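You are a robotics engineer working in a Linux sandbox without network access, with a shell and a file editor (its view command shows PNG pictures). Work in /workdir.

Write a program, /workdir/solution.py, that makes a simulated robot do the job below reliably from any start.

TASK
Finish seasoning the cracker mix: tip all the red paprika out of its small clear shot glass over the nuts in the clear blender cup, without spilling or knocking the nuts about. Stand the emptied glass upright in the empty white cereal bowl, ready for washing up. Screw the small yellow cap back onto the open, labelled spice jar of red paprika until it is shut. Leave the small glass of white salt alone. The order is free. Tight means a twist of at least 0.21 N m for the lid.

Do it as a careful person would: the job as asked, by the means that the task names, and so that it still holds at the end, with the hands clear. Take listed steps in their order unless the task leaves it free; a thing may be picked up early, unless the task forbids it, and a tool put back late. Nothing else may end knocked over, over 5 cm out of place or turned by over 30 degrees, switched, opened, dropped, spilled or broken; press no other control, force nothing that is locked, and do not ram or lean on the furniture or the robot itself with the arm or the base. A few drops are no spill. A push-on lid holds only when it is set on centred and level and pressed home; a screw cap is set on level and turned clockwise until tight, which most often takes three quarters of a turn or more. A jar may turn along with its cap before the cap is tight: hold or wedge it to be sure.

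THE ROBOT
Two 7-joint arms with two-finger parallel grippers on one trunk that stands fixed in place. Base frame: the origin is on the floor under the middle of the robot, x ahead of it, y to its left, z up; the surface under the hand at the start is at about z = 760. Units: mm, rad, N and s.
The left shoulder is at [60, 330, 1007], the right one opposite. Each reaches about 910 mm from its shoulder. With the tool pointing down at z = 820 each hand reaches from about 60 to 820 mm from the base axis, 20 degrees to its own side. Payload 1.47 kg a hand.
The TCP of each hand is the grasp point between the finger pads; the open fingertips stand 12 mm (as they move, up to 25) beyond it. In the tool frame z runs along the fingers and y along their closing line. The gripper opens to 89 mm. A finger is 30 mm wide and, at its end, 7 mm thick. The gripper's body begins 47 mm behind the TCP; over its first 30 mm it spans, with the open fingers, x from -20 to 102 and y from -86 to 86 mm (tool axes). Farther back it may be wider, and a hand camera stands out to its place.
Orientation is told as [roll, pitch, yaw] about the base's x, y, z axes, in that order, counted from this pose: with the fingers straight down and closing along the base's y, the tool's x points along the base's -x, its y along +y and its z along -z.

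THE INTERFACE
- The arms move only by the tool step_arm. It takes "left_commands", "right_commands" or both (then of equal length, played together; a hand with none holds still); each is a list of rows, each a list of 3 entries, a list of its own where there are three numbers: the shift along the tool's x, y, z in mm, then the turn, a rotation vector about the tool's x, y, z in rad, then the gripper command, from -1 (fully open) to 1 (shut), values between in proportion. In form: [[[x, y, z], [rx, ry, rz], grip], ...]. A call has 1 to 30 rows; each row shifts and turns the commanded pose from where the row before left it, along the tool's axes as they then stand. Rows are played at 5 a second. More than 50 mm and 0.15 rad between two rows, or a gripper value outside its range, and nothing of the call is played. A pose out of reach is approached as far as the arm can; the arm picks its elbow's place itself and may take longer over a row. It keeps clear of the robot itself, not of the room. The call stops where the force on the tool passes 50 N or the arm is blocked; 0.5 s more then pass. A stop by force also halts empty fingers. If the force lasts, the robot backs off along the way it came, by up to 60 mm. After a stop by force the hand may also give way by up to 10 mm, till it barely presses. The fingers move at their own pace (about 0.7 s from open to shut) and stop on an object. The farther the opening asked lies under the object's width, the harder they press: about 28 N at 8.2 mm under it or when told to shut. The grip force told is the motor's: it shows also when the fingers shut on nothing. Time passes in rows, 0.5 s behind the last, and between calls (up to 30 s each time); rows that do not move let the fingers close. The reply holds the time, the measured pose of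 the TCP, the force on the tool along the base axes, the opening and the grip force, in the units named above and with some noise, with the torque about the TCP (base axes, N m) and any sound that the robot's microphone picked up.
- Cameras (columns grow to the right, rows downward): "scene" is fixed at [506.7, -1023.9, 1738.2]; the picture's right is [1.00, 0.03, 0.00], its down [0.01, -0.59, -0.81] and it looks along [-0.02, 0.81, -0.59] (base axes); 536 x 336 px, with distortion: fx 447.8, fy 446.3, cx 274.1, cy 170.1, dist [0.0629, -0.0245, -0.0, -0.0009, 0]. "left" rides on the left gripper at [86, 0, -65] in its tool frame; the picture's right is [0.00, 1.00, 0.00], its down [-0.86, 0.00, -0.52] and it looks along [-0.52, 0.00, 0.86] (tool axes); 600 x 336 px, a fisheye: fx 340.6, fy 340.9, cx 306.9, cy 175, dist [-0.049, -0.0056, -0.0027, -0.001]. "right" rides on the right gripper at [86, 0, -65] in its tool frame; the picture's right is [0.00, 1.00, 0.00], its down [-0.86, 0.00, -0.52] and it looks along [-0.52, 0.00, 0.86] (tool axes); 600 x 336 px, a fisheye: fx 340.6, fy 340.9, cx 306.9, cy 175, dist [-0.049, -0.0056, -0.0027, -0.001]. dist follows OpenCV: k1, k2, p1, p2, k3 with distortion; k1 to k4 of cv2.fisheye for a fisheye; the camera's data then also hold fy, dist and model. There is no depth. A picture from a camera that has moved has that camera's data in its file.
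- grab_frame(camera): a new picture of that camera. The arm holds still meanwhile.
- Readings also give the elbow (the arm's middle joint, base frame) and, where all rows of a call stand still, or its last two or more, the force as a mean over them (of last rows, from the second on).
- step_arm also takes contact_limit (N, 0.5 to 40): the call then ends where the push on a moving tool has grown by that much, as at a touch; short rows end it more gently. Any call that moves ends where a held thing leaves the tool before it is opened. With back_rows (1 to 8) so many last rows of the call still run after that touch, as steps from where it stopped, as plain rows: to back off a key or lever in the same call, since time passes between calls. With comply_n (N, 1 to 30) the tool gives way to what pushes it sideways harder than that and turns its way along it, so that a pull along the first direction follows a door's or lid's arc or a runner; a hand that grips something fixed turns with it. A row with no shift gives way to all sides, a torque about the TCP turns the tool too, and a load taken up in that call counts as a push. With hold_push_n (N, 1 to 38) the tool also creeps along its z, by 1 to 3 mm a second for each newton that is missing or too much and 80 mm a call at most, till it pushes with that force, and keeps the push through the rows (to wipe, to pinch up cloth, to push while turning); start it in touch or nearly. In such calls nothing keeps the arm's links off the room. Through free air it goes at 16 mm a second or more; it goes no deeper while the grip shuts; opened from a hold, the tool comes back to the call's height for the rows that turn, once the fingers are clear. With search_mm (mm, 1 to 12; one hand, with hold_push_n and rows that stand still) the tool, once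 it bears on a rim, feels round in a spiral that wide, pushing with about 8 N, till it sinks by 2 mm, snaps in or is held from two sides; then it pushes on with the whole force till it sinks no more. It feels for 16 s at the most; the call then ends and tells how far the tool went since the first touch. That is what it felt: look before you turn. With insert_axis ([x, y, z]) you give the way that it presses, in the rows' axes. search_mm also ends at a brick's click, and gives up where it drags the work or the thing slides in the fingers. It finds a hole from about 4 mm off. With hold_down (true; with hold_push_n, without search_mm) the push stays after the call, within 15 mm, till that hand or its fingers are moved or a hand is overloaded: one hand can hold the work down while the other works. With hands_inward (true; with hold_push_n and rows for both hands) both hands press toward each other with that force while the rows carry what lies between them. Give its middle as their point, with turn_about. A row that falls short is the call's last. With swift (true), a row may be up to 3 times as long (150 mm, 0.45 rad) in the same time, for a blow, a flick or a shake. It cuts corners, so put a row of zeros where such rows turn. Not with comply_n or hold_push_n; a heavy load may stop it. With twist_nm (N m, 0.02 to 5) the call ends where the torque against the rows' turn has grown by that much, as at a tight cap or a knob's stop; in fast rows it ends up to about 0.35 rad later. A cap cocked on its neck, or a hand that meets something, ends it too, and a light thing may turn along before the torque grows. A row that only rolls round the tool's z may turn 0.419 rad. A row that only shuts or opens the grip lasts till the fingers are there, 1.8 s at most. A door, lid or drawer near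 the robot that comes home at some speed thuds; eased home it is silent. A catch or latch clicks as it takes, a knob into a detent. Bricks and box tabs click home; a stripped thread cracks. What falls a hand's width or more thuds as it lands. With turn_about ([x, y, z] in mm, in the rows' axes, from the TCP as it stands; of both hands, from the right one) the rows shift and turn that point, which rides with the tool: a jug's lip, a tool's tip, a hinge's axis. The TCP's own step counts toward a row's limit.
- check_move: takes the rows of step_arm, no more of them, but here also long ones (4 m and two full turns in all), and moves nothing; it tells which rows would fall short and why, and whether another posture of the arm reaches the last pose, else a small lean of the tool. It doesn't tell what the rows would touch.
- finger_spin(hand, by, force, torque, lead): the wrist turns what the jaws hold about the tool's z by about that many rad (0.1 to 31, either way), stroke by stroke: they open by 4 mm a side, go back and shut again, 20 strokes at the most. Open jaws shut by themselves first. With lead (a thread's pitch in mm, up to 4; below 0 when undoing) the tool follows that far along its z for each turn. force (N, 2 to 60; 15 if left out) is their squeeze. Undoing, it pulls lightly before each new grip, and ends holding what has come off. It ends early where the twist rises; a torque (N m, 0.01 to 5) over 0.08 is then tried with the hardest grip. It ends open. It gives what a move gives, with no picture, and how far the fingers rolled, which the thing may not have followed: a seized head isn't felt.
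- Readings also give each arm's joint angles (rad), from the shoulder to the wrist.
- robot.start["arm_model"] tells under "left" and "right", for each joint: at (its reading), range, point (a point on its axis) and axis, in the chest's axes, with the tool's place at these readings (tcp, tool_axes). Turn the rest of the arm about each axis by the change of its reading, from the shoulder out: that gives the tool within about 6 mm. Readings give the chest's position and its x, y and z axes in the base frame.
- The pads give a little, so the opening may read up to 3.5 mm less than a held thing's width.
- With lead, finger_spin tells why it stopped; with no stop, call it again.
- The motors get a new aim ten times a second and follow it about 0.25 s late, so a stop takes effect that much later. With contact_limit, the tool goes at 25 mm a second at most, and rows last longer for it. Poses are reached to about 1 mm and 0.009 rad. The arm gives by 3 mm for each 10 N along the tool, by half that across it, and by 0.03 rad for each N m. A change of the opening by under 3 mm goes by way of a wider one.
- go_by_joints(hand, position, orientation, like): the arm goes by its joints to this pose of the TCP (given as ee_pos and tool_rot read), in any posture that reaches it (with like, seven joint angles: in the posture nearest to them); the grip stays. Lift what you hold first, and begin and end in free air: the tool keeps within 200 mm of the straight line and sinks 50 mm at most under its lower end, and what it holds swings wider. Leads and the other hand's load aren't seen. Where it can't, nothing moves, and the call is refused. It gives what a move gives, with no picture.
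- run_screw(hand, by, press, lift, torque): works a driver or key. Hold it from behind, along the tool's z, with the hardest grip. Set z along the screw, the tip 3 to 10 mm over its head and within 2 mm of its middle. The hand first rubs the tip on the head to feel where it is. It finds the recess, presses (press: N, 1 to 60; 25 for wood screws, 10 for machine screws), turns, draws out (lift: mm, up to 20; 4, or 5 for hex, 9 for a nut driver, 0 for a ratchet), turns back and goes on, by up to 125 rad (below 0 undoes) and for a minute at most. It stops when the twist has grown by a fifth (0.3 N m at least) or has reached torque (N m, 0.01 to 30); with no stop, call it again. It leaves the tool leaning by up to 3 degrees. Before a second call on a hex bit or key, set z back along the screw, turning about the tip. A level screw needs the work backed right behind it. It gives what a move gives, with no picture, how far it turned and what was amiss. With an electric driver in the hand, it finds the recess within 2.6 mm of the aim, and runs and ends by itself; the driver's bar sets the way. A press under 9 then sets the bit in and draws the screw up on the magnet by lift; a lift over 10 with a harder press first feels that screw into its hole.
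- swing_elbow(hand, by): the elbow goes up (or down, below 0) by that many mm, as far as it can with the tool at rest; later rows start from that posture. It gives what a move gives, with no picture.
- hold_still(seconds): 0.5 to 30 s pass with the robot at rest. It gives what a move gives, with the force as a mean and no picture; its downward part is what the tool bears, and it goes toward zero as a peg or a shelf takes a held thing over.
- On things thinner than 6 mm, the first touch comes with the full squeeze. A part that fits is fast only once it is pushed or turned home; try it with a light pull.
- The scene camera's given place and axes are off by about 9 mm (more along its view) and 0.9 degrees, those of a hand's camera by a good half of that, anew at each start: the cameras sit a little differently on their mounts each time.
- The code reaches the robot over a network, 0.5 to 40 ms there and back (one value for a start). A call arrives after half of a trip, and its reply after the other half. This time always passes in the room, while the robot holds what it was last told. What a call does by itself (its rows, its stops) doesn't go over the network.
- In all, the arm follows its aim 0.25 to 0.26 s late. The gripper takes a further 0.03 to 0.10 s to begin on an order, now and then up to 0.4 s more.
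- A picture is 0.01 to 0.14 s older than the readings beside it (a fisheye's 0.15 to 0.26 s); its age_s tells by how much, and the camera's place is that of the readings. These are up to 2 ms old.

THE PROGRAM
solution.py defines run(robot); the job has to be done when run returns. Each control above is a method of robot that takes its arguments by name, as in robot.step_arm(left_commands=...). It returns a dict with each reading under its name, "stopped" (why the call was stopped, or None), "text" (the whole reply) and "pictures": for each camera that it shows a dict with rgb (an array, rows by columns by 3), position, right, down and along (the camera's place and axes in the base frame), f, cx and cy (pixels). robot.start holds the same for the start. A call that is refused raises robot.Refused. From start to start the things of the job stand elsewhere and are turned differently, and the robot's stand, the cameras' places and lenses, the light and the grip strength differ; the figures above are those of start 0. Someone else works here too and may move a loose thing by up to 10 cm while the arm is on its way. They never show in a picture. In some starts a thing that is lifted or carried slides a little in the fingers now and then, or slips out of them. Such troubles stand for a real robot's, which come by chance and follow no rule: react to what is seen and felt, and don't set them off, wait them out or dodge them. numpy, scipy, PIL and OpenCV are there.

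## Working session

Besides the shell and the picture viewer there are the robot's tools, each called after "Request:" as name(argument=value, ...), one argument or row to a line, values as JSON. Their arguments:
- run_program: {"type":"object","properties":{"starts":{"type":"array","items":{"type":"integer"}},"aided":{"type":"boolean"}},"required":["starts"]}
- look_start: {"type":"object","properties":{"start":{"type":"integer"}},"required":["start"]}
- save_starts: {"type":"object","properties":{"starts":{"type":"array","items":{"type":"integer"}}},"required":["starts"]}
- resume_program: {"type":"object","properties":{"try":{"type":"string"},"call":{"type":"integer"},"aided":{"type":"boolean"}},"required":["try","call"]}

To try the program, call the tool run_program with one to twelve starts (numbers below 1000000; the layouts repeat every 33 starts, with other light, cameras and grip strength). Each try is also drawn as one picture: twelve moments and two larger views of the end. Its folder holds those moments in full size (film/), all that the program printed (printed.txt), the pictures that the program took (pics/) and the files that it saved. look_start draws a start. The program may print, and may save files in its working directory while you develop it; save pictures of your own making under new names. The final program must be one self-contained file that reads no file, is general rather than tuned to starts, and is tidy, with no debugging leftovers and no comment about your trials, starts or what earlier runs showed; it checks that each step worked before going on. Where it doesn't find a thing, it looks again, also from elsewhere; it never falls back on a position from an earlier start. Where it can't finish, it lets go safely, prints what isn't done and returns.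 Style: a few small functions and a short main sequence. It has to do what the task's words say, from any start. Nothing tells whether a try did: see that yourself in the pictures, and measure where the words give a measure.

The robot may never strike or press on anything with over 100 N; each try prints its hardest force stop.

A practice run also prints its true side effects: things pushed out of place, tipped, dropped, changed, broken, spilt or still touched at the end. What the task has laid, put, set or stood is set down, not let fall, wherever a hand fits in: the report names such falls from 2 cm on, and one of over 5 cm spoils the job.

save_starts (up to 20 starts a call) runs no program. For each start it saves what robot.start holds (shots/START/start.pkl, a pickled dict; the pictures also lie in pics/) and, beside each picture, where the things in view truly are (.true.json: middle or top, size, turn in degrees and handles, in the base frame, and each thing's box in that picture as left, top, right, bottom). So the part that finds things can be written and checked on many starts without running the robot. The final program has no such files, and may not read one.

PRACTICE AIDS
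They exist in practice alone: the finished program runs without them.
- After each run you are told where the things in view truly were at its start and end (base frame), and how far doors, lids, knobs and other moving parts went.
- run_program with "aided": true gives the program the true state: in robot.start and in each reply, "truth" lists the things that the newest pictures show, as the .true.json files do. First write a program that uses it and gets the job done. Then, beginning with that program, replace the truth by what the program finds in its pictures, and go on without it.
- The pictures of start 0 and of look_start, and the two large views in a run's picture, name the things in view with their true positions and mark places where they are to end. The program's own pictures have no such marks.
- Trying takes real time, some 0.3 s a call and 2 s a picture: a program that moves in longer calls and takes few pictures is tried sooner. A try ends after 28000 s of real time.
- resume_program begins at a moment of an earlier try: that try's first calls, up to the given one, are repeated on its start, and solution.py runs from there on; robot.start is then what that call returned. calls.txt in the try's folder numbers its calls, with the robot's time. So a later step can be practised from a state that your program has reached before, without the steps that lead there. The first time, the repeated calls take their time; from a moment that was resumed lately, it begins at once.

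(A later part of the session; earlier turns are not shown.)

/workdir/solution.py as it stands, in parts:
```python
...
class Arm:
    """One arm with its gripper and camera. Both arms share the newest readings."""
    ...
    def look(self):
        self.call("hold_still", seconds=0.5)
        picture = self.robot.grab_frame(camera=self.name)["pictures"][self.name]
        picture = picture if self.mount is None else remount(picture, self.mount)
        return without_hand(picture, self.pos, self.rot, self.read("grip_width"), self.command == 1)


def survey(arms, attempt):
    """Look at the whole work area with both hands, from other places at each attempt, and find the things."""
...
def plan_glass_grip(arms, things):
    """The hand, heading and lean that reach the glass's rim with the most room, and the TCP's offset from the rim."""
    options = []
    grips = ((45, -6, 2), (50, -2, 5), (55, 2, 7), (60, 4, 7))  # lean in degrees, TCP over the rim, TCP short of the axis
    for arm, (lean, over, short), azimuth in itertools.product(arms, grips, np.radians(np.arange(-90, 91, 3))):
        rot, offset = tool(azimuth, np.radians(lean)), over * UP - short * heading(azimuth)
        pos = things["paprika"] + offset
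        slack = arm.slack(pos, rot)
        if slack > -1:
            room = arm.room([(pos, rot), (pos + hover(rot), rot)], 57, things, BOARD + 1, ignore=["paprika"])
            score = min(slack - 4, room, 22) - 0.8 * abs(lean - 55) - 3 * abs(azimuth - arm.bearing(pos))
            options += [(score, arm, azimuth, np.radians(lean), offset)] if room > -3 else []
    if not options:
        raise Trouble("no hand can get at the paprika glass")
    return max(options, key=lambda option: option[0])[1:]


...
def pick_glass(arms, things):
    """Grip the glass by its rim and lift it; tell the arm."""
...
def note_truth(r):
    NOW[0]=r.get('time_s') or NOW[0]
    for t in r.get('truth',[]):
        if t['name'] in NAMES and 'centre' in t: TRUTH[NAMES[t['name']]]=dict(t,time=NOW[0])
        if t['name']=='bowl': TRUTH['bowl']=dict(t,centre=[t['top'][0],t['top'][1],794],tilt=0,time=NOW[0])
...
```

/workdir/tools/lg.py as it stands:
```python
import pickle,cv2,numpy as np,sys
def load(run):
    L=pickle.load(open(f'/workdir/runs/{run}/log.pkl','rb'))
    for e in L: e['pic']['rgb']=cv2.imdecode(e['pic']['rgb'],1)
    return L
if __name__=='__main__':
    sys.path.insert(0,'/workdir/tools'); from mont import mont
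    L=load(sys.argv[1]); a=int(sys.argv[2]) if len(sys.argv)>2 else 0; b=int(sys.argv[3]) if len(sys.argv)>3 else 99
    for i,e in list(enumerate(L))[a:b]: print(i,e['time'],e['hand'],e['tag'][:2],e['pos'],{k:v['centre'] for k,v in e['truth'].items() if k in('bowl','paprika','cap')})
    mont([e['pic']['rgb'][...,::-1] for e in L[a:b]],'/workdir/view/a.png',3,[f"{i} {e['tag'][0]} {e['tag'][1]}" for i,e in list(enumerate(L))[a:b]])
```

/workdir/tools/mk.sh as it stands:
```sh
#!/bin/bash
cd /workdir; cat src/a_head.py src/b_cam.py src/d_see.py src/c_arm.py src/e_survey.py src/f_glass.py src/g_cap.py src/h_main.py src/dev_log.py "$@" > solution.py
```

Request:
run_program(
  starts=[132,136,144,145,147,149,150,151,153,154,155,158],
  aided=true,
)

```text
start 132: the program ran to its end; ended at 353 s after 237 calls; force stops 0; side effects: none; picture: runs/020_start132/film.png
truly, at the start (base frame, mm): paprika glass middle [894.0, 123.0, 788.0], turned -108.0 degrees; blender cup middle [748.0, 101.0, 838.0], turned -90.0 degrees; bowl top [387.0, -163.0, 768.0], turned -133.0 degrees; spice jar middle [333.0, 167.0, 810.0], turned -51.0 degrees; cereal bowl middle [387.0, -163.0, 794.0], turned -133.0 degrees; lid middle [520.0, 20.0, 769.0], turned -90.0 degrees
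truly, at the end (base frame, mm): paprika glass middle [386.0, -160.0, 796.0], turned -119.0 degrees; blender cup middle [748.0, 96.0, 838.0], turned -94.0 degrees; bowl top [387.0, -163.0, 768.0], turned -133.0 degrees; spice jar middle [334.0, 165.0, 810.0], turned -52.0 degrees; lid middle [334.0, 165.0, 855.0], turned 80.0 degrees; blender beater middle [660.0, 520.0, 788.0], turned to -0.0 degrees (shut 0.0, open 360.0)
truly, parts that move: blender beater turns from 0 (shut) to 360 (open) degrees: -0 at the start, -0 to -0 on the way, -0 at the end; blender switch turns from 0 (shut) to 60 (open) degrees: 0 at the start, 0 to 0 on the way, 0 at the end; pulse button slides from 0 (shut) to 3 (open) mm: -0 at the start, -0 to -0 on the way, -0 at the end
Trouble: the left arm was stopped: stopped in row 3 (left hand): the force on the tool changed by as much as was asked; the commanded pose now lies on the row's line, as far along as the tool got
[81] at ['season:833', 'pick_glass:564', 'move:415'] ["left joints allow a turn about the tool's z of: [2.269, -4.538]", "stopped in row 3 (left hand): the force on the tool changed by as much as was asked; the commanded pose now lies on the row's line, as far
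[174] pour az 150 0 35.0
[209] red 0.0000
[226] set down [-1.4  0.8  0.4]
[339] tighten 0.01 [0.   0.21 0.24 0.28 0.28 0.34] [-0.04  0.03  0.36] [-0.11  0.03 -0.34]
Done

start 136: the program ran to its end; ended at 455 s after 293 calls; force stops 0; side effects: paprika glass tipped; picture: runs/020_start136/film.png
truly, at the start (base frame, mm): paprika glass middle [835.0, 145.0, 816.0], turned -15.0 degrees; blender cup middle [748.0, 51.0, 838.0], turned -90.0 degrees; bowl top [389.0, -234.0, 768.0], turned -39.0 degrees; spice jar middle [487.0, 257.0, 810.0], turned 2.0 degrees
truly, at the end (base frame, mm): paprika glass middle [864.0, 157.0, 805.0], turned -49.0 degrees; blender cup middle [748.0, 51.0, 838.0], turned -90.0 degrees; bowl top [389.0, -234.0, 768.0], turned -39.0 degrees; spice jar middle [487.0, 257.0, 810.0], turned 1.0 degrees; lid middle [487.0, 257.0, 855.0], turned 89.0 degrees; cereal bowl middle [389.0, -234.0, 794.0], turned -39.0 degrees
truly, parts that move: blender beater turns from 0 (shut) to 360 (open) degrees: -0 at the start, -0 to -0 on the way, -0 at the end; pulse button slides from 0 (shut) to 3 (open) mm: -0 at the start, -0 to -0 on the way, -0 at the end; blender switch turns from 0 (shut) to 60 (open) degrees: 0 at the start, 0 to 0 on the way, 0 at the end
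Trouble: the left arm was stopped: stopped in row 8 (left hand): the held thing left the tool; the commanded pose is now the measured one
[89] at ['season:833', 'pick_glass:565', 'take:471', 'move:415'] ["left joints allow a turn about the tool's z of: [2.618, -4.538]", 'stopped in row 8 (left hand): the held thing left the tool; the commanded pose is now the measured one']
[144] missing {'paprika': 0.13}
Trouble: not found: paprika
[144] at [] []
[208] missing {'paprika': 0.14}
Trouble: not found: paprika
[208] at [] []
[272] missing {'paprika': 0.16}
Trouble: not found: paprika
[272] at [] []
[331] missing {'paprika': 0.14}
[438] tighten -0.02 [0.   0.27 0.3  0.33] [ 0.   -0.02  0.3 ] [-0.03 -0.05 -0.33]
Not done: tip the paprika over the nuts, stand the glass in the bowl

start 144: the program ran to its end; ended at 277 s after 180 calls; force stops 0; side effects: none; picture: runs/020_start144/film.png
truly, at the start (base frame, mm): paprika glass middle [797.0, 73.0, 788.0], turned 69.0 degrees; blender cup middle [648.0, 101.0, 838.0], turned -90.0 degrees; bowl top [355.0, -361.0, 768.0], turned -67.0 degrees; spice jar middle [452.0, 139.0, 810.0], turned -68.0 degrees
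truly, at the end (base frame, mm): paprika glass middle [356.0, -362.0, 796.0], turned 78.0 degrees; blender cup middle [648.0, 101.0, 838.0], turned -90.0 degrees; bowl top [355.0, -361.0, 768.0], turned -67.0 degrees; spice jar middle [452.0, 139.0, 810.0], turned -68.0 degrees; cereal bowl middle [355.0, -361.0, 794.0], turned -67.0 degrees; blender beater middle [560.0, 520.0, 788.0], turned to -0.0 degrees (shut 0.0, open 360.0); black blender lid middle [560.0, 520.0, 783.0], turned -70.0 degrees; wooden spatula middle [520.0, 790.0, 766.0], turned -82.0 degrees; sponge middle [525.0, -285.0, 776.0]
truly, parts that move: blender beater turns from 0 (shut) to 360 (open) degrees: -0 at the start, -0 to -0 on the way, -0 at the end; dehydrator heat dial turns from 0 (shut) to 300 (open) degrees: 0 at the start, 0 to 0 on the way, 0 at the end; dehydrator door turns from 0 (shut) to 125 (open) degrees: 0 at the start, 0 to 0 on the way, 0 at the end; pulse button slides from 0 (shut) to 3 (open) mm: -0 at the start, -0 to -0 on the way, -0 at the end; blender switch turns from 0 (shut) to 60 (open) degrees: 0 at the start, 0 to 0 on the way, 0 at the end
[96] pour az 150 0 -35.0
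[132] red 0.0000
[150] set down [ 0.1 -2.4 -0.1]
[211] search [-0.95  1.15 14.5 ] 5.477403210871671 stopped in row 5 (left hand): it sank and bears again, or is held from two sides; the commanded pose is now the measured one
[261] tighten -0.02 [0.   0.26 0.29 0.35] [0.02 0.09 0.32] [ 0.08  0.04 -0.35]
Done

start 145: the program ran to its end; ended at 274 s after 182 calls; force stops 0; side effects: none; picture: runs/020_start145/film.png
truly, at the start (base frame, mm): paprika glass middle [716.0, -51.0, 816.0], turned -23.0 degrees; blender cup middle [648.0, 51.0, 838.0], turned -90.0 degrees; bowl top [336.0, -430.0, 768.0], turned 123.0 degrees; spice jar middle [362.0, 190.0, 810.0], turned 115.0 degrees; macadamia nut middle [618.0, 53.0, 867.0], turned 6.0 degrees; macadamia nut middle [624.0, 69.0, 865.0], turned 160.0 degrees; lid middle [420.0, -30.0, 769.0], turned -90.0 degrees; salt glass middle [569.0, 126.0, 816.0], turned -90.0 degrees
truly, at the end (base frame, mm): paprika glass middle [337.0, -429.0, 796.0], turned -22.0 degrees; blender cup middle [648.0, 51.0, 838.0], turned -90.0 degrees; bowl top [336.0, -430.0, 768.0], turned 123.0 degrees; spice jar middle [362.0, 191.0, 810.0], turned 115.0 degrees; cereal bowl middle [336.0, -430.0, 794.0], turned 123.0 degrees; blender beater middle [560.0, 470.0, 788.0], turned to -0.0 degrees (shut 0.0, open 360.0); black blender lid middle [560.0, 470.0, 783.0], turned -70.0 degrees; lid middle [362.0, 191.0, 855.0], turned 92.0 degrees; wooden spatula middle [520.0, 740.0, 766.0], turned -82.0 degrees; sponge middle [525.0, -335.0, 776.0]; pulse button middle [667.0, 583.0, 804.0], slid to -0.0 (shut 0.0, open 3.0); blender switch middle [659.0, 627.0, 804.0], turned to 0.0 degrees (shut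 0.0, open 60.0)
truly, parts that move: blender beater turns from 0 (shut) to 360 (open) degrees: -0 at the start, -0 to -0 on the way, -0 at the end; pulse button slides from 0 (shut) to 3 (open) mm: -0 at the start, -0 to -0 on the way, -0 at the end; blender switch turns from 0 (shut) to 60 (open) degrees: 0 at the start, 0 to 0 on the way, 0 at the end
[96] pour az 150 0 -35.0
[132] red 0.0000
[149] set down [ 1.  -0.6 -0.3]
[209] search [ 0.75  1.8  14.3 ] 5.493904046047078 stopped in row 5 (left hand): it sank and bears again, or is held from two sides; the commanded pose is now the measured one
[260] tighten 0.0 [0.   0.22 0.26 0.31 0.32] [ 0.   -0.01  0.31] [-0.02  0.02 -0.33]
Done

start 147: the program ran to its end; ended at 266 s after 177 calls; force stops 0; side effects: none; picture: runs/020_start147/film.png
truly, at the start (base frame, mm): paprika glass middle [724.0, 218.0, 816.0], turned 18.0 degrees; blender cup middle [698.0, 101.0, 838.0], turned -90.0 degrees; bowl top [351.0, -280.0, 768.0], turned -127.0 degrees; spice jar middle [414.0, 186.0, 810.0], turned 116.0 degrees
truly, at the end (base frame, mm): paprika glass middle [351.0, -281.0, 796.0], turned -13.0 degrees; blender cup middle [698.0, 101.0, 838.0], turned -90.0 degrees; bowl top [351.0, -280.0, 768.0], turned -127.0 degrees; spice jar middle [414.0, 185.0, 810.0], turned 115.0 degrees; cereal bowl middle [351.0, -280.0, 794.0], turned -127.0 degrees; blender beater middle [610.0, 520.0, 788.0], turned to -0.0 degrees (shut 0.0, open 360.0); black blender lid middle [610.0, 520.0, 783.0], turned -70.0 degrees; lid middle [414.0, 185.0, 855.0], turned 74.0 degrees
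truly, parts that move: blender beater turns from 0 (shut) to 360 (open) degrees: -0 at the start, -0 to -0 on the way, -0 at the end; dehydrator heat dial turns from 0 (shut) to 300 (open) degrees: 0 at the start, 0 to 0 on the way, 0 at the end; blender switch turns from 0 (shut) to 60 (open) degrees: 0 at the start, 0 to 0 on the way, 0 at the end; pulse button slides from 0 (shut) to 3 (open) mm: -0 at the start, -0 to -0 on the way, -0 at the end
[93] pour az 150 0 35.0
[128] red 0.0000
[145] set down [ 0.3 -1.3  3. ]
[252] tighten -0.0 [0.   0.24 0.26 0.31 0.34] [-0.04  0.    0.34] [ 0.02  0.01 -0.33]
Done

start 149: the program ran to its end; ended at 265 s after 177 calls; force stops 0; side effects: none; picture: runs/020_start149/film.png
truly, at the start (base frame, mm): paprika glass middle [773.0, 221.0, 816.0], turned 93.0 degrees; blender cup middle [748.0, 101.0, 838.0], turned -90.0 degrees; bowl top [432.0, -322.0, 768.0], turned 14.0 degrees; spice jar middle [415.0, 250.0, 810.0], turned -70.0 degrees
truly, at the end (base frame, mm): paprika glass middle [435.0, -318.0, 796.0], turned 66.0 degrees; blender cup middle [748.0, 101.0, 838.0], turned -90.0 degrees; bowl top [432.0, -322.0, 768.0], turned 14.0 degrees; spice jar middle [415.0, 249.0, 810.0], turned -70.0 degrees; lid middle [415.0, 249.0, 855.0], turned 87.0 degrees; salt glass middle [669.0, 176.0, 816.0], turned -90.0 degrees; blender beater middle [660.0, 520.0, 788.0], turned to -0.0 degrees (shut 0.0, open 360.0); black blender lid middle [660.0, 520.0, 783.0], turned -70.0 degrees; bamboo chopping board middle [744.0, 109.0, 774.0], turned -90.0 degrees; macadamia nut middle [771.0, 107.0, 868.0], turned -2.0 degrees; macadamia nut middle [754.0, 64.0, 871.0], turned 178.0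 degrees; teaspoon middle [697.0, -4.0, 795.0], turned 36.0 degrees; macadamia nut middle [772.0, 90.0, 868.0], turned -2.0 degrees; macadamia nut middle [774.0, 69.0, 870.0], turned 41.0 degrees
truly, parts that move: blender beater turns from 0 (shut) to 360 (open) degrees: -0 at the start, -0 to -0 on the way, -0 at the end; dehydrator heat dial turns from 0 (shut) to 300 (open) degrees: 0 at the start, 0 to 0 on the way, 0 at the end; kitchen scale tare button slides from 0 (shut) to 2 (open) mm: -0 at the start, -0 to -0 on the way, -0 at the end; blender switch turns from 0 (shut) to 60 (open) degrees: 0 at the start, 0 to 0 on the way, 0 at the end; pulse button slides from 0 (shut) to 3 (open) mm: -0 at the start, -0 to -0 on the way, -0 at the end
[93] pour az 150 0 35.0
[128] red 0.0000
[147] set down [ 0.8 -0.7 -1.3]
[255] tighten -0.02 [0.   0.24 0.25 0.3  0.34] [0.01 0.   0.33] [-0.07 -0.05 -0.3 ]
Trouble: the right arm fell 68 mm short
[262] at ['close_jar:811', 'move:420'] ['right hand out of reach, approached as far as the arm can: row 7 (row 7: the arm would meet the other arm; short by 17.0 mm and 0.07 rad)', "right joints allow a turn about the tool's z of: [0.698, -5.236]"]
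Done

start 150: the program ran to its end; ended at 284 s after 179 calls; force stops 0; side effects: none; picture: runs/020_start150/film.png
truly, at the start (base frame, mm): paprika glass middle [833.0, -21.0, 816.0], turned -72.0 degrees; blender cup middle [748.0, 101.0, 838.0], turned -90.0 degrees; bowl top [393.0, -133.0, 768.0], turned -9.0 degrees; spice jar middle [325.0, 258.0, 810.0], turned 179.0 degrees
truly, at the end (base frame, mm): paprika glass middle [394.0, -131.0, 796.0], turned -10.0 degrees; blender cup middle [748.0, 101.0, 838.0], turned -90.0 degrees; bowl top [393.0, -133.0, 768.0], turned -9.0 degrees; spice jar middle [324.0, 258.0, 810.0], turned 179.0 degrees; lid middle [324.0, 258.0, 855.0], turned -179.0 degrees; blender beater middle [660.0, 520.0, 788.0], turned to -0.0 degrees (shut 0.0, open 360.0)
truly, parts that move: blender beater turns from 0 (shut) to 360 (open) degrees: -0 at the start, -0 to -0 on the way, -0 at the end; blender switch turns from 0 (shut) to 60 (open) degrees: 0 at the start, 0 to 0 on the way, 0 at the end; blender drive turns from 0 (shut) to 360 (open) degrees: 0 at the start, 0 to 0 on the way, 0 at the end; pulse button slides from 0 (shut) to 3 (open) mm: -0 at the start, -0 to -0 on the way, -0 at the end
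[94] pour az 150 0 -35.0
[131] red 0.0000
[148] set down [ 0.   1.  -0.2]
[217] search [-0.55  0.9  14.7 ] 6.4807961929737985 stopped in row 5 (left hand): it sank and bears again, or is held from two sides; the commanded pose is now the measured one
[269] tighten -0.01 [0.   0.23 0.25 0.34 0.35] [ 0.01 -0.03  0.36] [ 0.   -0.1  -0.32]
Done

start 151: the program ran to its end; ended at 276 s after 175 calls; force stops 0; side effects: none; picture: runs/020_start151/film.png
truly, at the start (base frame, mm): paprika glass middle [761.0, -66.0, 816.0], turned 52.0 degrees; blender cup middle [698.0, 51.0, 838.0], turned -90.0 degrees; bowl top [403.0, -249.0, 768.0], turned 101.0 degrees; spice jar middle [311.0, 39.0, 810.0], turned 50.0 degrees; macadamia nut middle [668.0, 53.0, 867.0], turned 6.0 degrees; macadamia nut middle [674.0, 69.0, 865.0], turned 160.0 degrees; lid middle [470.0, -30.0, 769.0], turned -90.0 degrees; salt glass middle [619.0, 126.0, 816.0], turned -90.0 degrees; cereal bowl middle [403.0, -249.0, 794.0], turned 101.0 degrees; macadamia nut middle [686.0, 83.0, 861.0], turned 24.0 degrees; macadamia nut middle [682.0, 39.0, 859.0], turned 166.0 degrees; macadamia nut middle [691.0, 56.0, 860.0], turned 30.0 degrees
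truly, at the end (base frame, mm): paprika glass middle [403.0, -246.0, 796.0], turned -40.0 degrees; blender cup middle [698.0, 51.0, 838.0], turned -90.0 degrees; bowl top [403.0, -249.0, 768.0], turned 101.0 degrees; spice jar middle [311.0, 38.0, 810.0], turned 49.0 degrees; blender beater middle [610.0, 470.0, 788.0], turned to -0.0 degrees (shut 0.0, open 360.0); black blender lid middle [610.0, 470.0, 783.0], turned -70.0 degrees; cereal bowl middle [403.0, -249.0, 794.0], turned 101.0 degrees; wooden spatula middle [570.0, 740.0, 766.0], turned -82.0 degrees; sponge middle [575.0, -335.0, 776.0]
truly, parts that move: blender beater turns from 0 (shut) to 360 (open) degrees: -0 at the start, -0 to -0 on the way, -0 at the end
[96] pour az 150 9 -35.0
[132] red 0.0000
[148] set down [ 1.  -1.1  1.4]
[210] search [ 2.45  0.8  13.5 ] 6.351174105200926 stopped in row 5 (left hand): it sank and bears again, or is held from two sides; the commanded pose is now the measured one
[260] tighten -0.02 [0.   0.25 0.29 0.31 0.34] [-0.08 -0.01  0.35] [-0.07  0.02 -0.29]
Done

start 153: the program ran to its end; ended at 273 s after 176 calls; force stops 0; side effects: none; picture: runs/020_start153/film.png
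truly, at the start (base frame, mm): paprika glass middle [758.0, -8.0, 816.0], turned -159.0 degrees; blender cup middle [698.0, 101.0, 838.0], turned -90.0 degrees; bowl top [370.0, -229.0, 768.0], turned -91.0 degrees; spice jar middle [396.0, 114.0, 810.0], turned -14.0 degrees; cereal bowl middle [370.0, -229.0, 794.0], turned -91.0 degrees; lid middle [470.0, 20.0, 769.0], turned -90.0 degrees; macadamia nut middle [668.0, 103.0, 867.0], turned 6.0 degrees; macadamia nut middle [674.0, 119.0, 865.0], turned 160.0 degrees; macadamia nut middle [670.0, 79.0, 861.0], turned 117.0 degrees; salt glass middle [619.0, 176.0, 816.0], turned -90.0 degrees; macadamia nut middle [686.0, 133.0, 861.0], turned 24.0 degrees; macadamia nut middle [682.0, 89.0, 859.0], turned 166.0 degrees; macadamia nut middle [688.0, 68.0, 862.0], turned 95.0 degrees; macadamia nut middle [691.0, 106.0, 860.0], turned 30.0 degrees
truly, at the end (base frame, mm): paprika glass middle [370.0, -230.0, 796.0], turned -113.0 degrees; blender cup middle [698.0, 101.0, 838.0], turned -90.0 degrees; bowl top [370.0, -229.0, 768.0], turned -91.0 degrees; spice jar middle [395.0, 113.0, 810.0], turned -15.0 degrees; blender beater middle [610.0, 520.0, 788.0], turned to -0.0 degrees (shut 0.0, open 360.0); black blender lid middle [610.0, 520.0, 783.0], turned -70.0 degrees; cereal bowl middle [370.0, -229.0, 794.0], turned -91.0 degrees
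truly, parts that move: blender beater turns from 0 (shut) to 360 (open) degrees: -0 at the start, -0 to -0 on the way, -0 at the end; dehydrator heat dial turns from 0 (shut) to 300 (open) degrees: 0 at the start, 0 to 0 on the way, 0 at the end
[97] pour az 150 0 -35.0
[133] red 0.0000
[150] set down [-0.3 -1.  -0.6]
[258] tighten 0.02 [0.   0.21 0.2  0.29 0.32] [-0.01  0.    0.33] [ 0.01 -0.07 -0.36]
Done

start 154: the program ran to its end; ended at 273 s after 176 calls; force stops 0; side effects: none; picture: runs/020_start154/film.png
truly, at the start (base frame, mm): paprika glass middle [792.0, -41.0, 816.0], turned 144.0 degrees; blender cup middle [698.0, 101.0, 838.0], turned -90.0 degrees; bowl top [397.0, -123.0, 768.0], turned 177.0 degrees; spice jar middle [321.0, 356.0, 810.0], turned 63.0 degrees; salt glass middle [619.0, 176.0, 816.0], turned -90.0 degrees
truly, at the end (base frame, mm): paprika glass middle [402.0, -116.0, 796.0], turned -144.0 degrees; blender cup middle [698.0, 101.0, 838.0], turned -90.0 degrees; bowl top [397.0, -123.0, 768.0], turned 177.0 degrees; spice jar middle [321.0, 356.0, 810.0], turned 63.0 degrees; lid middle [321.0, 356.0, 855.0], turned -149.0 degrees; blender beater middle [610.0, 520.0, 788.0], turned to -0.0 degrees (shut 0.0, open 360.0); black blender lid middle [610.0, 520.0, 783.0], turned -70.0 degrees
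truly, parts that move: blender beater turns from 0 (shut) to 360 (open) degrees: -0 at the start, -0 to -0 on the way, -0 at the end; dehydrator heat dial turns from 0 (shut) to 300 (open) degrees: 0 at the start, 0 to 0 on the way, 0 at the end; pulse button slides from 0 (shut) to 3 (open) mm: -0 at the start, -0 to -0 on the way, -0 at the end; blender switch turns from 0 (shut) to 60 (open) degrees: 0 at the start, 0 to 0 on the way, 0 at the end
[94] pour az 150 0 -35.0
[130] red 0.0000
[145] set down [ 0.6 -0.6 -2.6]
[204] search [-2.55  1.6  24.5 ] 7.168097893769982 stopped in row 5 (left hand): it sank and bears again, or is held from two sides; the commanded pose is now the measured one
[257] tighten 0.0 [0.   0.24 0.28 0.31 0.34] [ 0.02 -0.03  0.31] [ 0.   -0.05 -0.38]
Done

start 155: the program ran to its end; ended at 274 s after 177 calls; force stops 0; side effects: none; picture: runs/020_start155/film.png
truly, at the start (base frame, mm): paprika glass middle [778.0, 193.0, 816.0], turned 155.0 degrees; blender cup middle [748.0, 101.0, 838.0], turned -90.0 degrees; bowl top [437.0, -299.0, 768.0], turned -164.0 degrees; spice jar middle [379.0, 285.0, 810.0], turned 177.0 degrees
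truly, at the end (base frame, mm): paprika glass middle [440.0, -299.0, 796.0], turned 178.0 degrees; blender cup middle [748.0, 101.0, 838.0], turned -90.0 degrees; bowl top [437.0, -299.0, 768.0], turned -164.0 degrees; spice jar middle [379.0, 285.0, 810.0], turned 178.0 degrees; lid middle [379.0, 285.0, 855.0], turned -178.0 degrees; cereal bowl middle [437.0, -299.0, 794.0], turned -164.0 degrees; blender beater middle [660.0, 520.0, 788.0], turned to -0.0 degrees (shut 0.0, open 360.0)
truly, parts that move: blender beater turns from 0 (shut) to 360 (open) degrees: -0 at the start, -0 to -0 on the way, -0 at the end; blender switch turns from 0 (shut) to 60 (open) degrees: 0 at the start, 0 to 0 on the way, 0 at the end; pulse button slides from 0 (shut) to 3 (open) mm: -0 at the start, -0 to -0 on the way, -0 at the end
[97] pour az 150 0 35.0
[132] red 0.0000
[147] set down [ 0.8 -0.8  0.7]
[208] search [ 0.25 -0.05 14.4 ] 6.182615961893362 stopped in row 5 (left hand): it sank and bears again, or is held from two sides; the commanded pose is now the measured one
[258] tighten 0.01 [0.   0.21 0.23 0.31 0.31] [ 0.   -0.03  0.3 ] [ 0.05 -0.02 -0.33]
Done

start 158: the program ran to its end; ended at 279 s after 184 calls; force stops 0; side effects: none; picture: runs/020_start158/film.png
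truly, at the start (base frame, mm): paprika glass middle [785.0, 204.0, 816.0], turned -126.0 degrees; blender cup middle [748.0, 101.0, 838.0], turned -90.0 degrees; bowl top [455.0, -174.0, 768.0], turned 129.0 degrees; spice jar middle [334.0, 43.0, 810.0], turned -141.0 degrees; cereal bowl middle [455.0, -174.0, 794.0], turned 129.0 degrees
truly, at the end (base frame, mm): paprika glass middle [456.0, -170.0, 796.0], turned -66.0 degrees; blender cup middle [748.0, 101.0, 838.0], turned -90.0 degrees; bowl top [455.0, -174.0, 768.0], turned 129.0 degrees; spice jar middle [334.0, 43.0, 810.0], turned -141.0 degrees; blender beater middle [660.0, 520.0, 788.0], turned to -0.0 degrees (shut 0.0, open 360.0)
truly, parts that move: blender beater turns from 0 (shut) to 360 (open) degrees: -0 at the start, -0 to -0 on the way, -0 at the end
[96] pour az 150 0 35.0
[133] red 0.0000
[150] set down [-0.6 -0.8 -3.6]
[211] search [1.8  1.35 8.7 ] 5.67477411119512 stopped in row 5 (left hand): it sank and bears again, or is held from two sides; the commanded pose is now the measured one
[264] tighten -0.0 [0.   0.25 0.28 0.32 0.33] [-0.03 -0.02  0.32] [-0.03 -0.02 -0.33]
Done
```

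```bash
cd /workdir; cut -c1-420 runs/020_start136/full.txt | head -12; sed -n 40,58p runs/020_start136/calls.txt; python3 tools/lg.py 020_start136 12 21 >/dev/null; echo; cut -c1-600 runs/020_start132/full.txt | head -12; echo; cut -c1-700 runs/020_start149/full.txt | tail -12; grep -h "held pap\|set down\|bowl" runs/020_start154/full.txt | cut -c1-200
```

```text
[56] found {'cap': (0.74, [-0.5, -0.5, 0.0]), 'bowl': (0.67, [-1.5, 1.0, 0.0]), 'cup': (0.4, [4.0, -3.5, 0.0]), 'salt': (0.44, [-1.0, -0.5, 0.0]), 'paprika': (0.38, [-0.5, 0.0, 0.0]), 'jar': (0.32, [1.0, -1.0, 0.0])}
[80] #12 locate paprika ['sight', 'pick_glass'] score 0.38 shift 0.7 err [-1.   0.5]
[82] #13 locate paprika ['sight', 'pick_glass'] score 0.40 shift 0.0 err [-1.   0.5]
Trouble: the left arm was stopped: stopped in row 8 (left hand): the held thing left the tool; the commanded pose is now the measured one
[89] at ['season:833', 'pick_glass:565', 'take:471', 'move:415'] ["left joints allow a turn about the tool's z of: [2.618, -4.538]", 'stopped in row 8 (left hand): the held thing left the tool; the commanded pose is now the measured one']
[89] [(array([829.7, 150.4, 936.9]), array(0.), array([-0.09,  0.81,  0.38,  1.34,  0.89,  0.38, -1.45])), (array([ 319.8, -539.8, 1080.3]), array(89.), array([-0.69, -0.49,  0.01,  2.18,  0.01,  1.45, -0.01]))] {'paprika': ([863.0, 159.0, 806.0], 84), 'cup': ([748.0, 51.0, 838.0], 0), 'bowl': ([389.0, -234.0, 794], 0), 'jar': ([487.0, 257.0, 810.0], 0), 'salt': ([669.0, 126.0, 816.0], 0), 'cap': ([520.0, -30.0, 769.
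[144] missing {'paprika': 0.13}
[144] found {'cap': (0.73, [-0.5, -0.5, 0.0]), 'bowl': (0.68, [0.0, 2.5, 0.0]), 'cup': (0.41, [2.5, -3.5, 0.0]), 'salt': (0.47, [-1.0, 1.0, 0.0]), 'jar': (0.3, [1.0, -1.0, 0.0])}
Trouble: not found: paprika
[144] at [] []
[144] [(array([ 319.7,  539.9, 1079.8]), array(60.), array([-0.69, -0.49,  0.01,  2.18,  0.01,  1.45, -0.01])), (array([ 319.7, -540.3, 1079.9]), array(89.), array([-0.69, -0.49,  0.01,  2.18,  0.01,  1.45, -0.  ]))] {'paprika': ([864.0, 157.0, 805.0], 84), 'cup': ([748.0, 51.0, 838.0], 0), 'bowl': ([389.0, -234.0, 794.0], 0), 'jar': ([487.0, 257.0, 810.0], 0), 'salt': ([669.0, 126.0, 816.0], 0), 'cap': ([520.0, -30.
[208] missing {'paprika': 0.14}
40 53.5 s grab_frame
41 56.4 s go_by_joints
42 73.3 s step_arm
43 75.8 s go_by_joints
44 78.7 s step_arm
45 79.7 s hold_still
46 79.7 s grab_frame
47 81.2 s step_arm
48 82.2 s hold_still
49 82.2 s grab_frame
50 85.3 s step_arm
51 87.0 s step_arm
52 89.0 s step_arm
53 90.3 s step_arm
54 92.6 s step_arm
55 95.5 s go_by_joints
56 99.2 s go_by_joints
57 100.2 s hold_still
58 100.2 s grab_frame

[55] found {'cap': (0.71, [-0.5, -1.0, 0.0]), 'bowl': (0.67, [0.5, 2.0, 0.0]), 'cup': (0.37, [4.0, -1.0, 0.0]), 'salt': (0.41, [0.5, -1.0, 0.0]), 'paprika': (0.37, [0.5, -0.5, 0.0]), 'jar': (0.28, [0.5, -1.0, 0.0])}
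[76] #12 locate paprika ['sight', 'pick_glass'] score 0.31 shift 1.8 err [-1.   0.5]
[80] #13 locate paprika ['sight', 'pick_glass'] score 0.34 shift 0.7 err [-1.5  0. ]
Trouble: the left arm was stopped: stopped in row 3 (left hand): the force on the tool changed by as much as was asked; the commanded pose now lies on the row's line, as far along as the tool got
[81] at ['season:833', 'pick_glass:564', 'move:415'] ["left joints allow a turn about the tool's z of: [2.269, -4.538]", "stopped in row 3 (left hand): the force on the tool changed by as much as was asked; the commanded pose now lies on the row's line, as far along as the tool got"]
[81] [(array([870.9, 149.5, 862.5]), array(56.7), array([-0.09,  1.13,  0.44,  0.99,  0.68,  0.47, -1.4 ])), (array([ 319.6, -540.1, 1080.2]), array(88.9), array([-0.7 , -0.49,  0.01,  2.18,  0.01,  1.45, -0.01]))] {'paprika': ([894.0, 123.0, 788.0], 0), 'cup': ([749.0, 98.0, 838.0], 0), 'bowl': ([387.0, -163.0, 794], 0), 'jar': ([333.0, 167.0, 810.0], 0), 'cap': ([520.0, 20.0, 769.0], 0), 'salt': ([669.0, 176.0, 816.0], 0)}
[136] found {'cap': (0.71, [-0.5, -1.0, 0.0]), 'bowl': (0.67, [0.5, 2.0, 0.0]), 'cup': (0.37, [4.5, -2.5, 0.0]), 'salt': (0.42, [0.5, -1.0, 0.0]), 'paprika': (0.38, [0.5, -0.5, 0.0]), 'jar': (0.31, [0.5, -1.0, 0.0])}
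[154] #26 locate paprika ['sight', 'pick_glass'] score 0.31 shift 1.6 err [-1.  0.]
[158] #27 locate paprika ['sight', 'pick_glass'] score 0.34 shift 0.5 err [-1.5  0. ]
[168] #28 held paprika centre [-19.56   0.    24.23] lean 55 true [-19.17  -0.72  24.44] tilt 1 tool 55
[173] #29 locate cup ['sight', 'pour'] score 0.52 shift 5.0 err [ 1.5 -3.5]
[174] #30 held paprika centre [-19.34   0.    24.54] lean 54 true [-19.41   0.24  24.37] tilt 22 tool 33

[183] #27 locate jar ['sight', 'hold_jar'] score 0.30 shift 1.4 err [ 0. -1.]
[186] #28 locate jar ['sight', 'hold_jar'] score 0.27 shift 1.8 err [-1.5 -2. ]
[195] #29 locate jar ['sight', 'seat_cap'] score 0.25 shift 1.1 err [-1.  -0.5]
[198] #30 held cap centre [-0.42  0.   21.3 ] lean -4 true [-0.61  0.18 21.9 ] tilt 1 tool 0
[204] touch [ 0.9   0.65 18.8 ] 6.485897647389379
[244] #31 held cap centre [-0.58  0.   17.66] lean -2 true [ 0.65  0.36 17.3 ] tilt 0 tool 0
[244] turned 254.0 3.635017332216421 -0.02833333333333335
[255] tighten -0.02 [0.   0.24 0.25 0.3  0.34] [0.01 0.   0.33] [-0.07 -0.05 -0.3 ]
Trouble: the right arm fell 68 mm short
[262] at ['close_jar:811', 'move:420'] ['right hand out of reach, approached as far as the arm can: row 7 (row 7: the arm would meet the other arm; short by 17.0 mm and 0.07 rad)', "right joints allow a turn about the tool's z of: [0.698, -5.236]"]
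[262] [(array([469.1, 500.6, 991.2]), array(60.1), array([-0.03, -0.11, -0.35,  2.09, -0.04,  1.16,  0.04])), (array([371. , 241.5, 903.5]), array(65.4), array([ 0.97,  0.61,  0.47,  1.84, -1.79,  1.27,  2.32]))] {'paprika': ([435.0, -318.0, 796.0], 0), 'cup': ([748.0, 101.0, 838.0], 0), 'bowl': ([432.0, -322.0, 794], 0), 'jar': ([415.0, 249.0, 810.0], 0), 'salt': ([669.0, 176.0, 816.0], 0), 'cap': ([415.0, 249.0, 855.0], 0)}
Done
[56] found {'cap': (0.75, [0.0, -1.0, 0.0]), 'bowl': (0.71, [1.0, 1.0, 0.0]), 'cup': (0.37, [4.5, -4.0, 0.0]), 'salt': (0.4, [1.0, 0.5, 0.0]), 'paprika': (0.43, [0.5, -1.5, 0.0]), 'jar': (0.24, [0.5, 
[89] #14 held paprika centre [-21.09   0.    23.41] lean 55 true [-20.38   0.72  23.2 ] tilt 0 tool 55
[94] #16 held paprika centre [-21.33   0.    24.56] lean 56 true [-20.94  -0.03  23.85] tilt 22 tool 33
[130] #19 held paprika centre [-18.42   0.    28.32] lean 47 true [-17.83   1.84  26.54] tilt 47 tool 0
[134] #20 locate bowl ['sight', 'stand_in_bowl'] score 0.64 shift 1.0 err [1. 0.]
[137] #21 locate bowl ['sight', 'stand_in_bowl'] score 0.55 shift 1.0 err [1. 1.]
[138] #22 held paprika centre [-22.95   0.    27.25] lean 52 true [-17.28   1.88  26.84] tilt 4 tool 47
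[145] set down [ 0.6 -0.6 -2.6]
[150] #23 locate salt ['stand_in_bowl', 'season'] score 0.51 shift 7.8 err [1. 0.]
```

View /workdir/view/a.png

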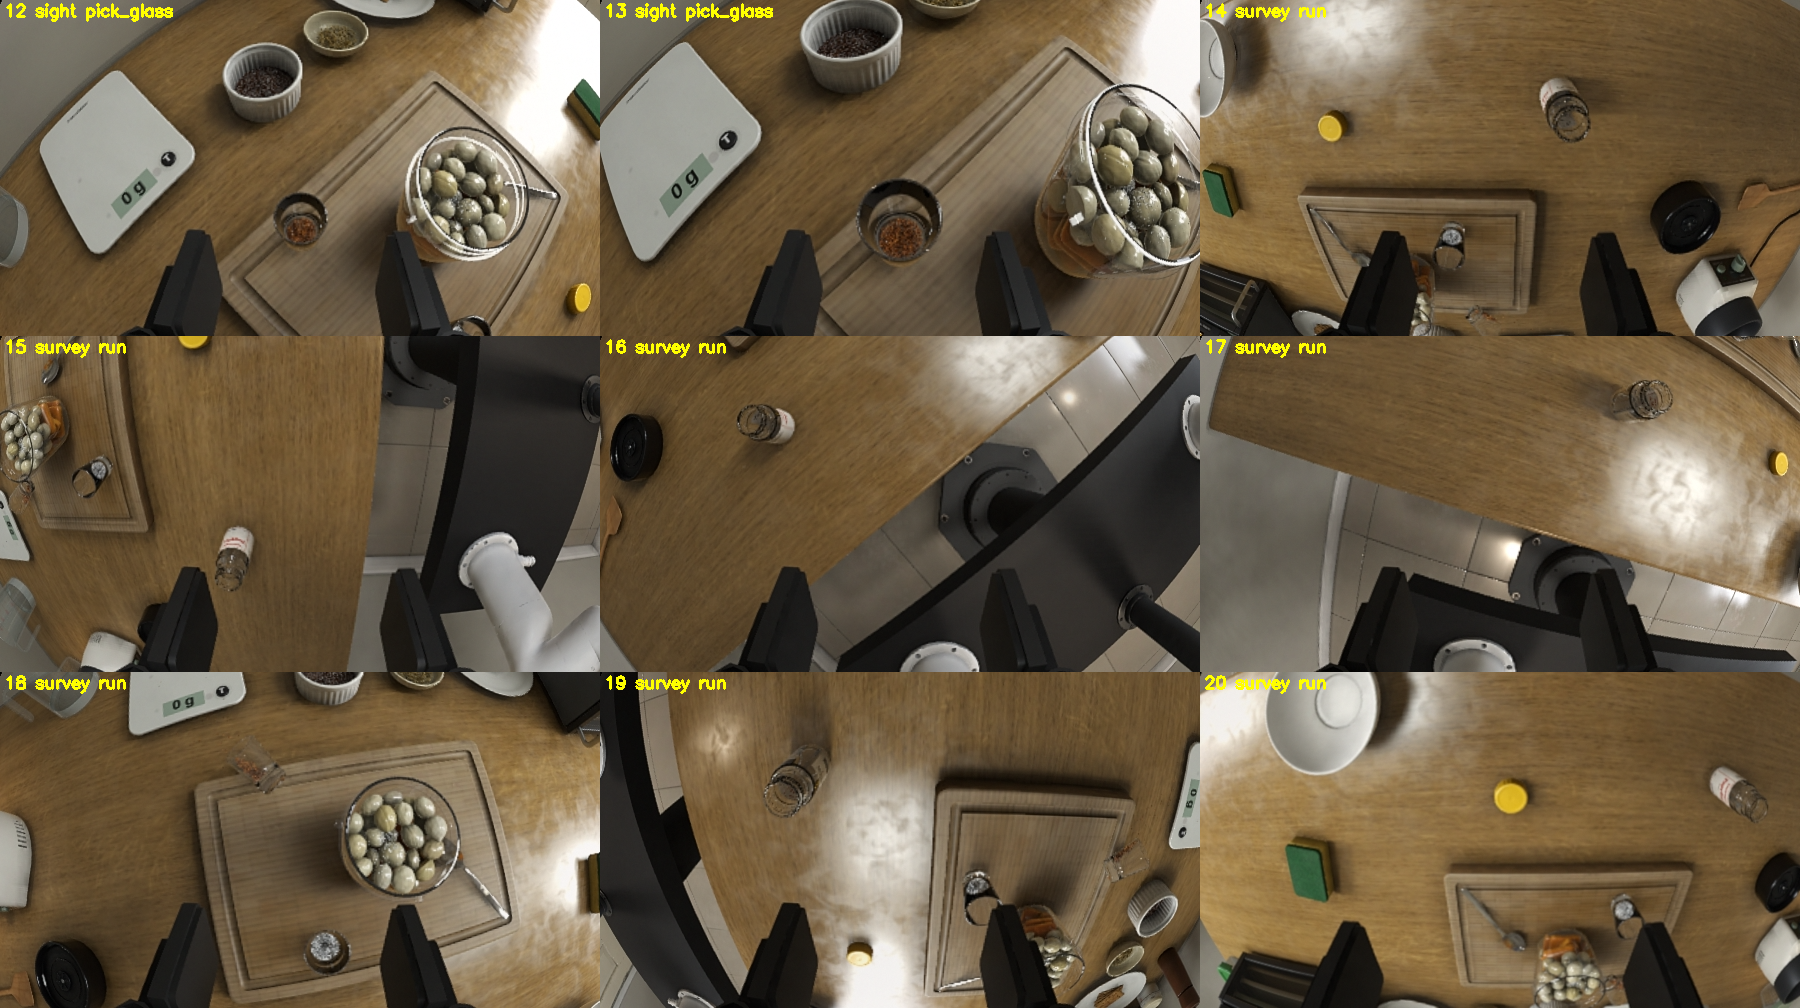

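```bash
cd /workdir; cat > exp/deep.py <<'E'

def run(robot):
    note_truth(robot.start)
    readings = dict(robot.start); arms = [Arm(robot, n, readings) for n in ("left", "right")]
    th = survey(arms, 0)
    try:
        arm = pick_glass(arms, th)
    except Trouble as t:
        print(t); print(readings['text'][-900:]); arms[0].look(); print(TRUTH['paprika'])
E
tools/mk.sh exp/deep.py; sed -i 's/0.8 \* abs(lean - 55)/3 * abs(lean - 45)/' solution.py
```

```text
(no output)
```

Request:
run_program(
  starts=[136],
  aided=true,
)

```text
start 136: the program ran to its end; ended at 85 s after 55 calls; force stops 0; side effects: paprika glass is still touched; picture: runs/021_start136/film.png
truly, at the start (base frame, mm): paprika glass middle [835.0, 145.0, 816.0], turned -15.0 degrees; blender cup middle [748.0, 51.0, 838.0], turned -90.0 degrees; bowl top [389.0, -234.0, 768.0], turned -39.0 degrees; spice jar middle [487.0, 257.0, 810.0], turned 2.0 degrees
truly, at the end (base frame, mm): paprika glass middle [835.0, 145.0, 948.0], turned -18.0 degrees; blender cup middle [748.0, 51.0, 838.0], turned -90.0 degrees; bowl top [389.0, -234.0, 768.0], turned -39.0 degrees; spice jar middle [487.0, 257.0, 810.0], turned 2.0 degrees; macadamia nut middle [772.0, 81.0, 861.0], turned -33.0 degrees; macadamia nut middle [786.0, 64.0, 864.0], turned 121.0 degrees; macadamia nut middle [753.0, 86.0, 864.0], turned 174.0 degrees; macadamia nut middle [771.0, 57.0, 868.0], turned -2.0 degrees; macadamia nut middle [774.0, 66.0, 852.0], turned -77.0 degrees; macadamia nut middle [758.0, 67.0, 861.0], turned 39.0 degrees; macadamia nut middle [760.0, 81.0, 850.0], turned -135.0 degrees; macadamia nut middle [789.0, 44.0, 860.0], turned 93.0 degrees; macadamia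 nut middle [736.0, 83.0, 861.0], turned 24.0 degrees; macadamia nut middle [772.0, 40.0, 868.0], turned -2.0 degrees; macadamia nut middle [759.0, 53.0, 857.0], turned 50.0 degrees; macadamia nut middle [742.0, 73.0, 854.0], turned 9.0 degrees
truly, parts that move: blender beater turns from 0 (shut) to 360 (open) degrees: -0 at the start, -0 to -0 on the way, -0 at the end
[54] found {'cap': (0.74, [-0.5, -0.5, 0.0]), 'bowl': (0.66, [-1.5, 1.0, 0.0]), 'cup': (0.41, [4.0, -3.5, 0.0]), 'salt': (0.43, [-1.0, -0.5, 0.0]), 'paprika': (0.38, [-0.5, 0.0, 0.0]), 'jar': (0.32, [1.0, 0.5, 0.0])}
[74] #12 locate paprika ['sight', 'pick_glass'] score 0.35 shift 0.0 err [-0.5  0. ]
[77] #13 locate paprika ['sight', 'pick_glass'] score 0.42 shift 0.0 err [-0.5  0. ]
[85] #14 held paprika centre [-14.84   0.    17.21] lean 46 true [-14.47  -0.19  16.94] tilt 1 tool 45
```

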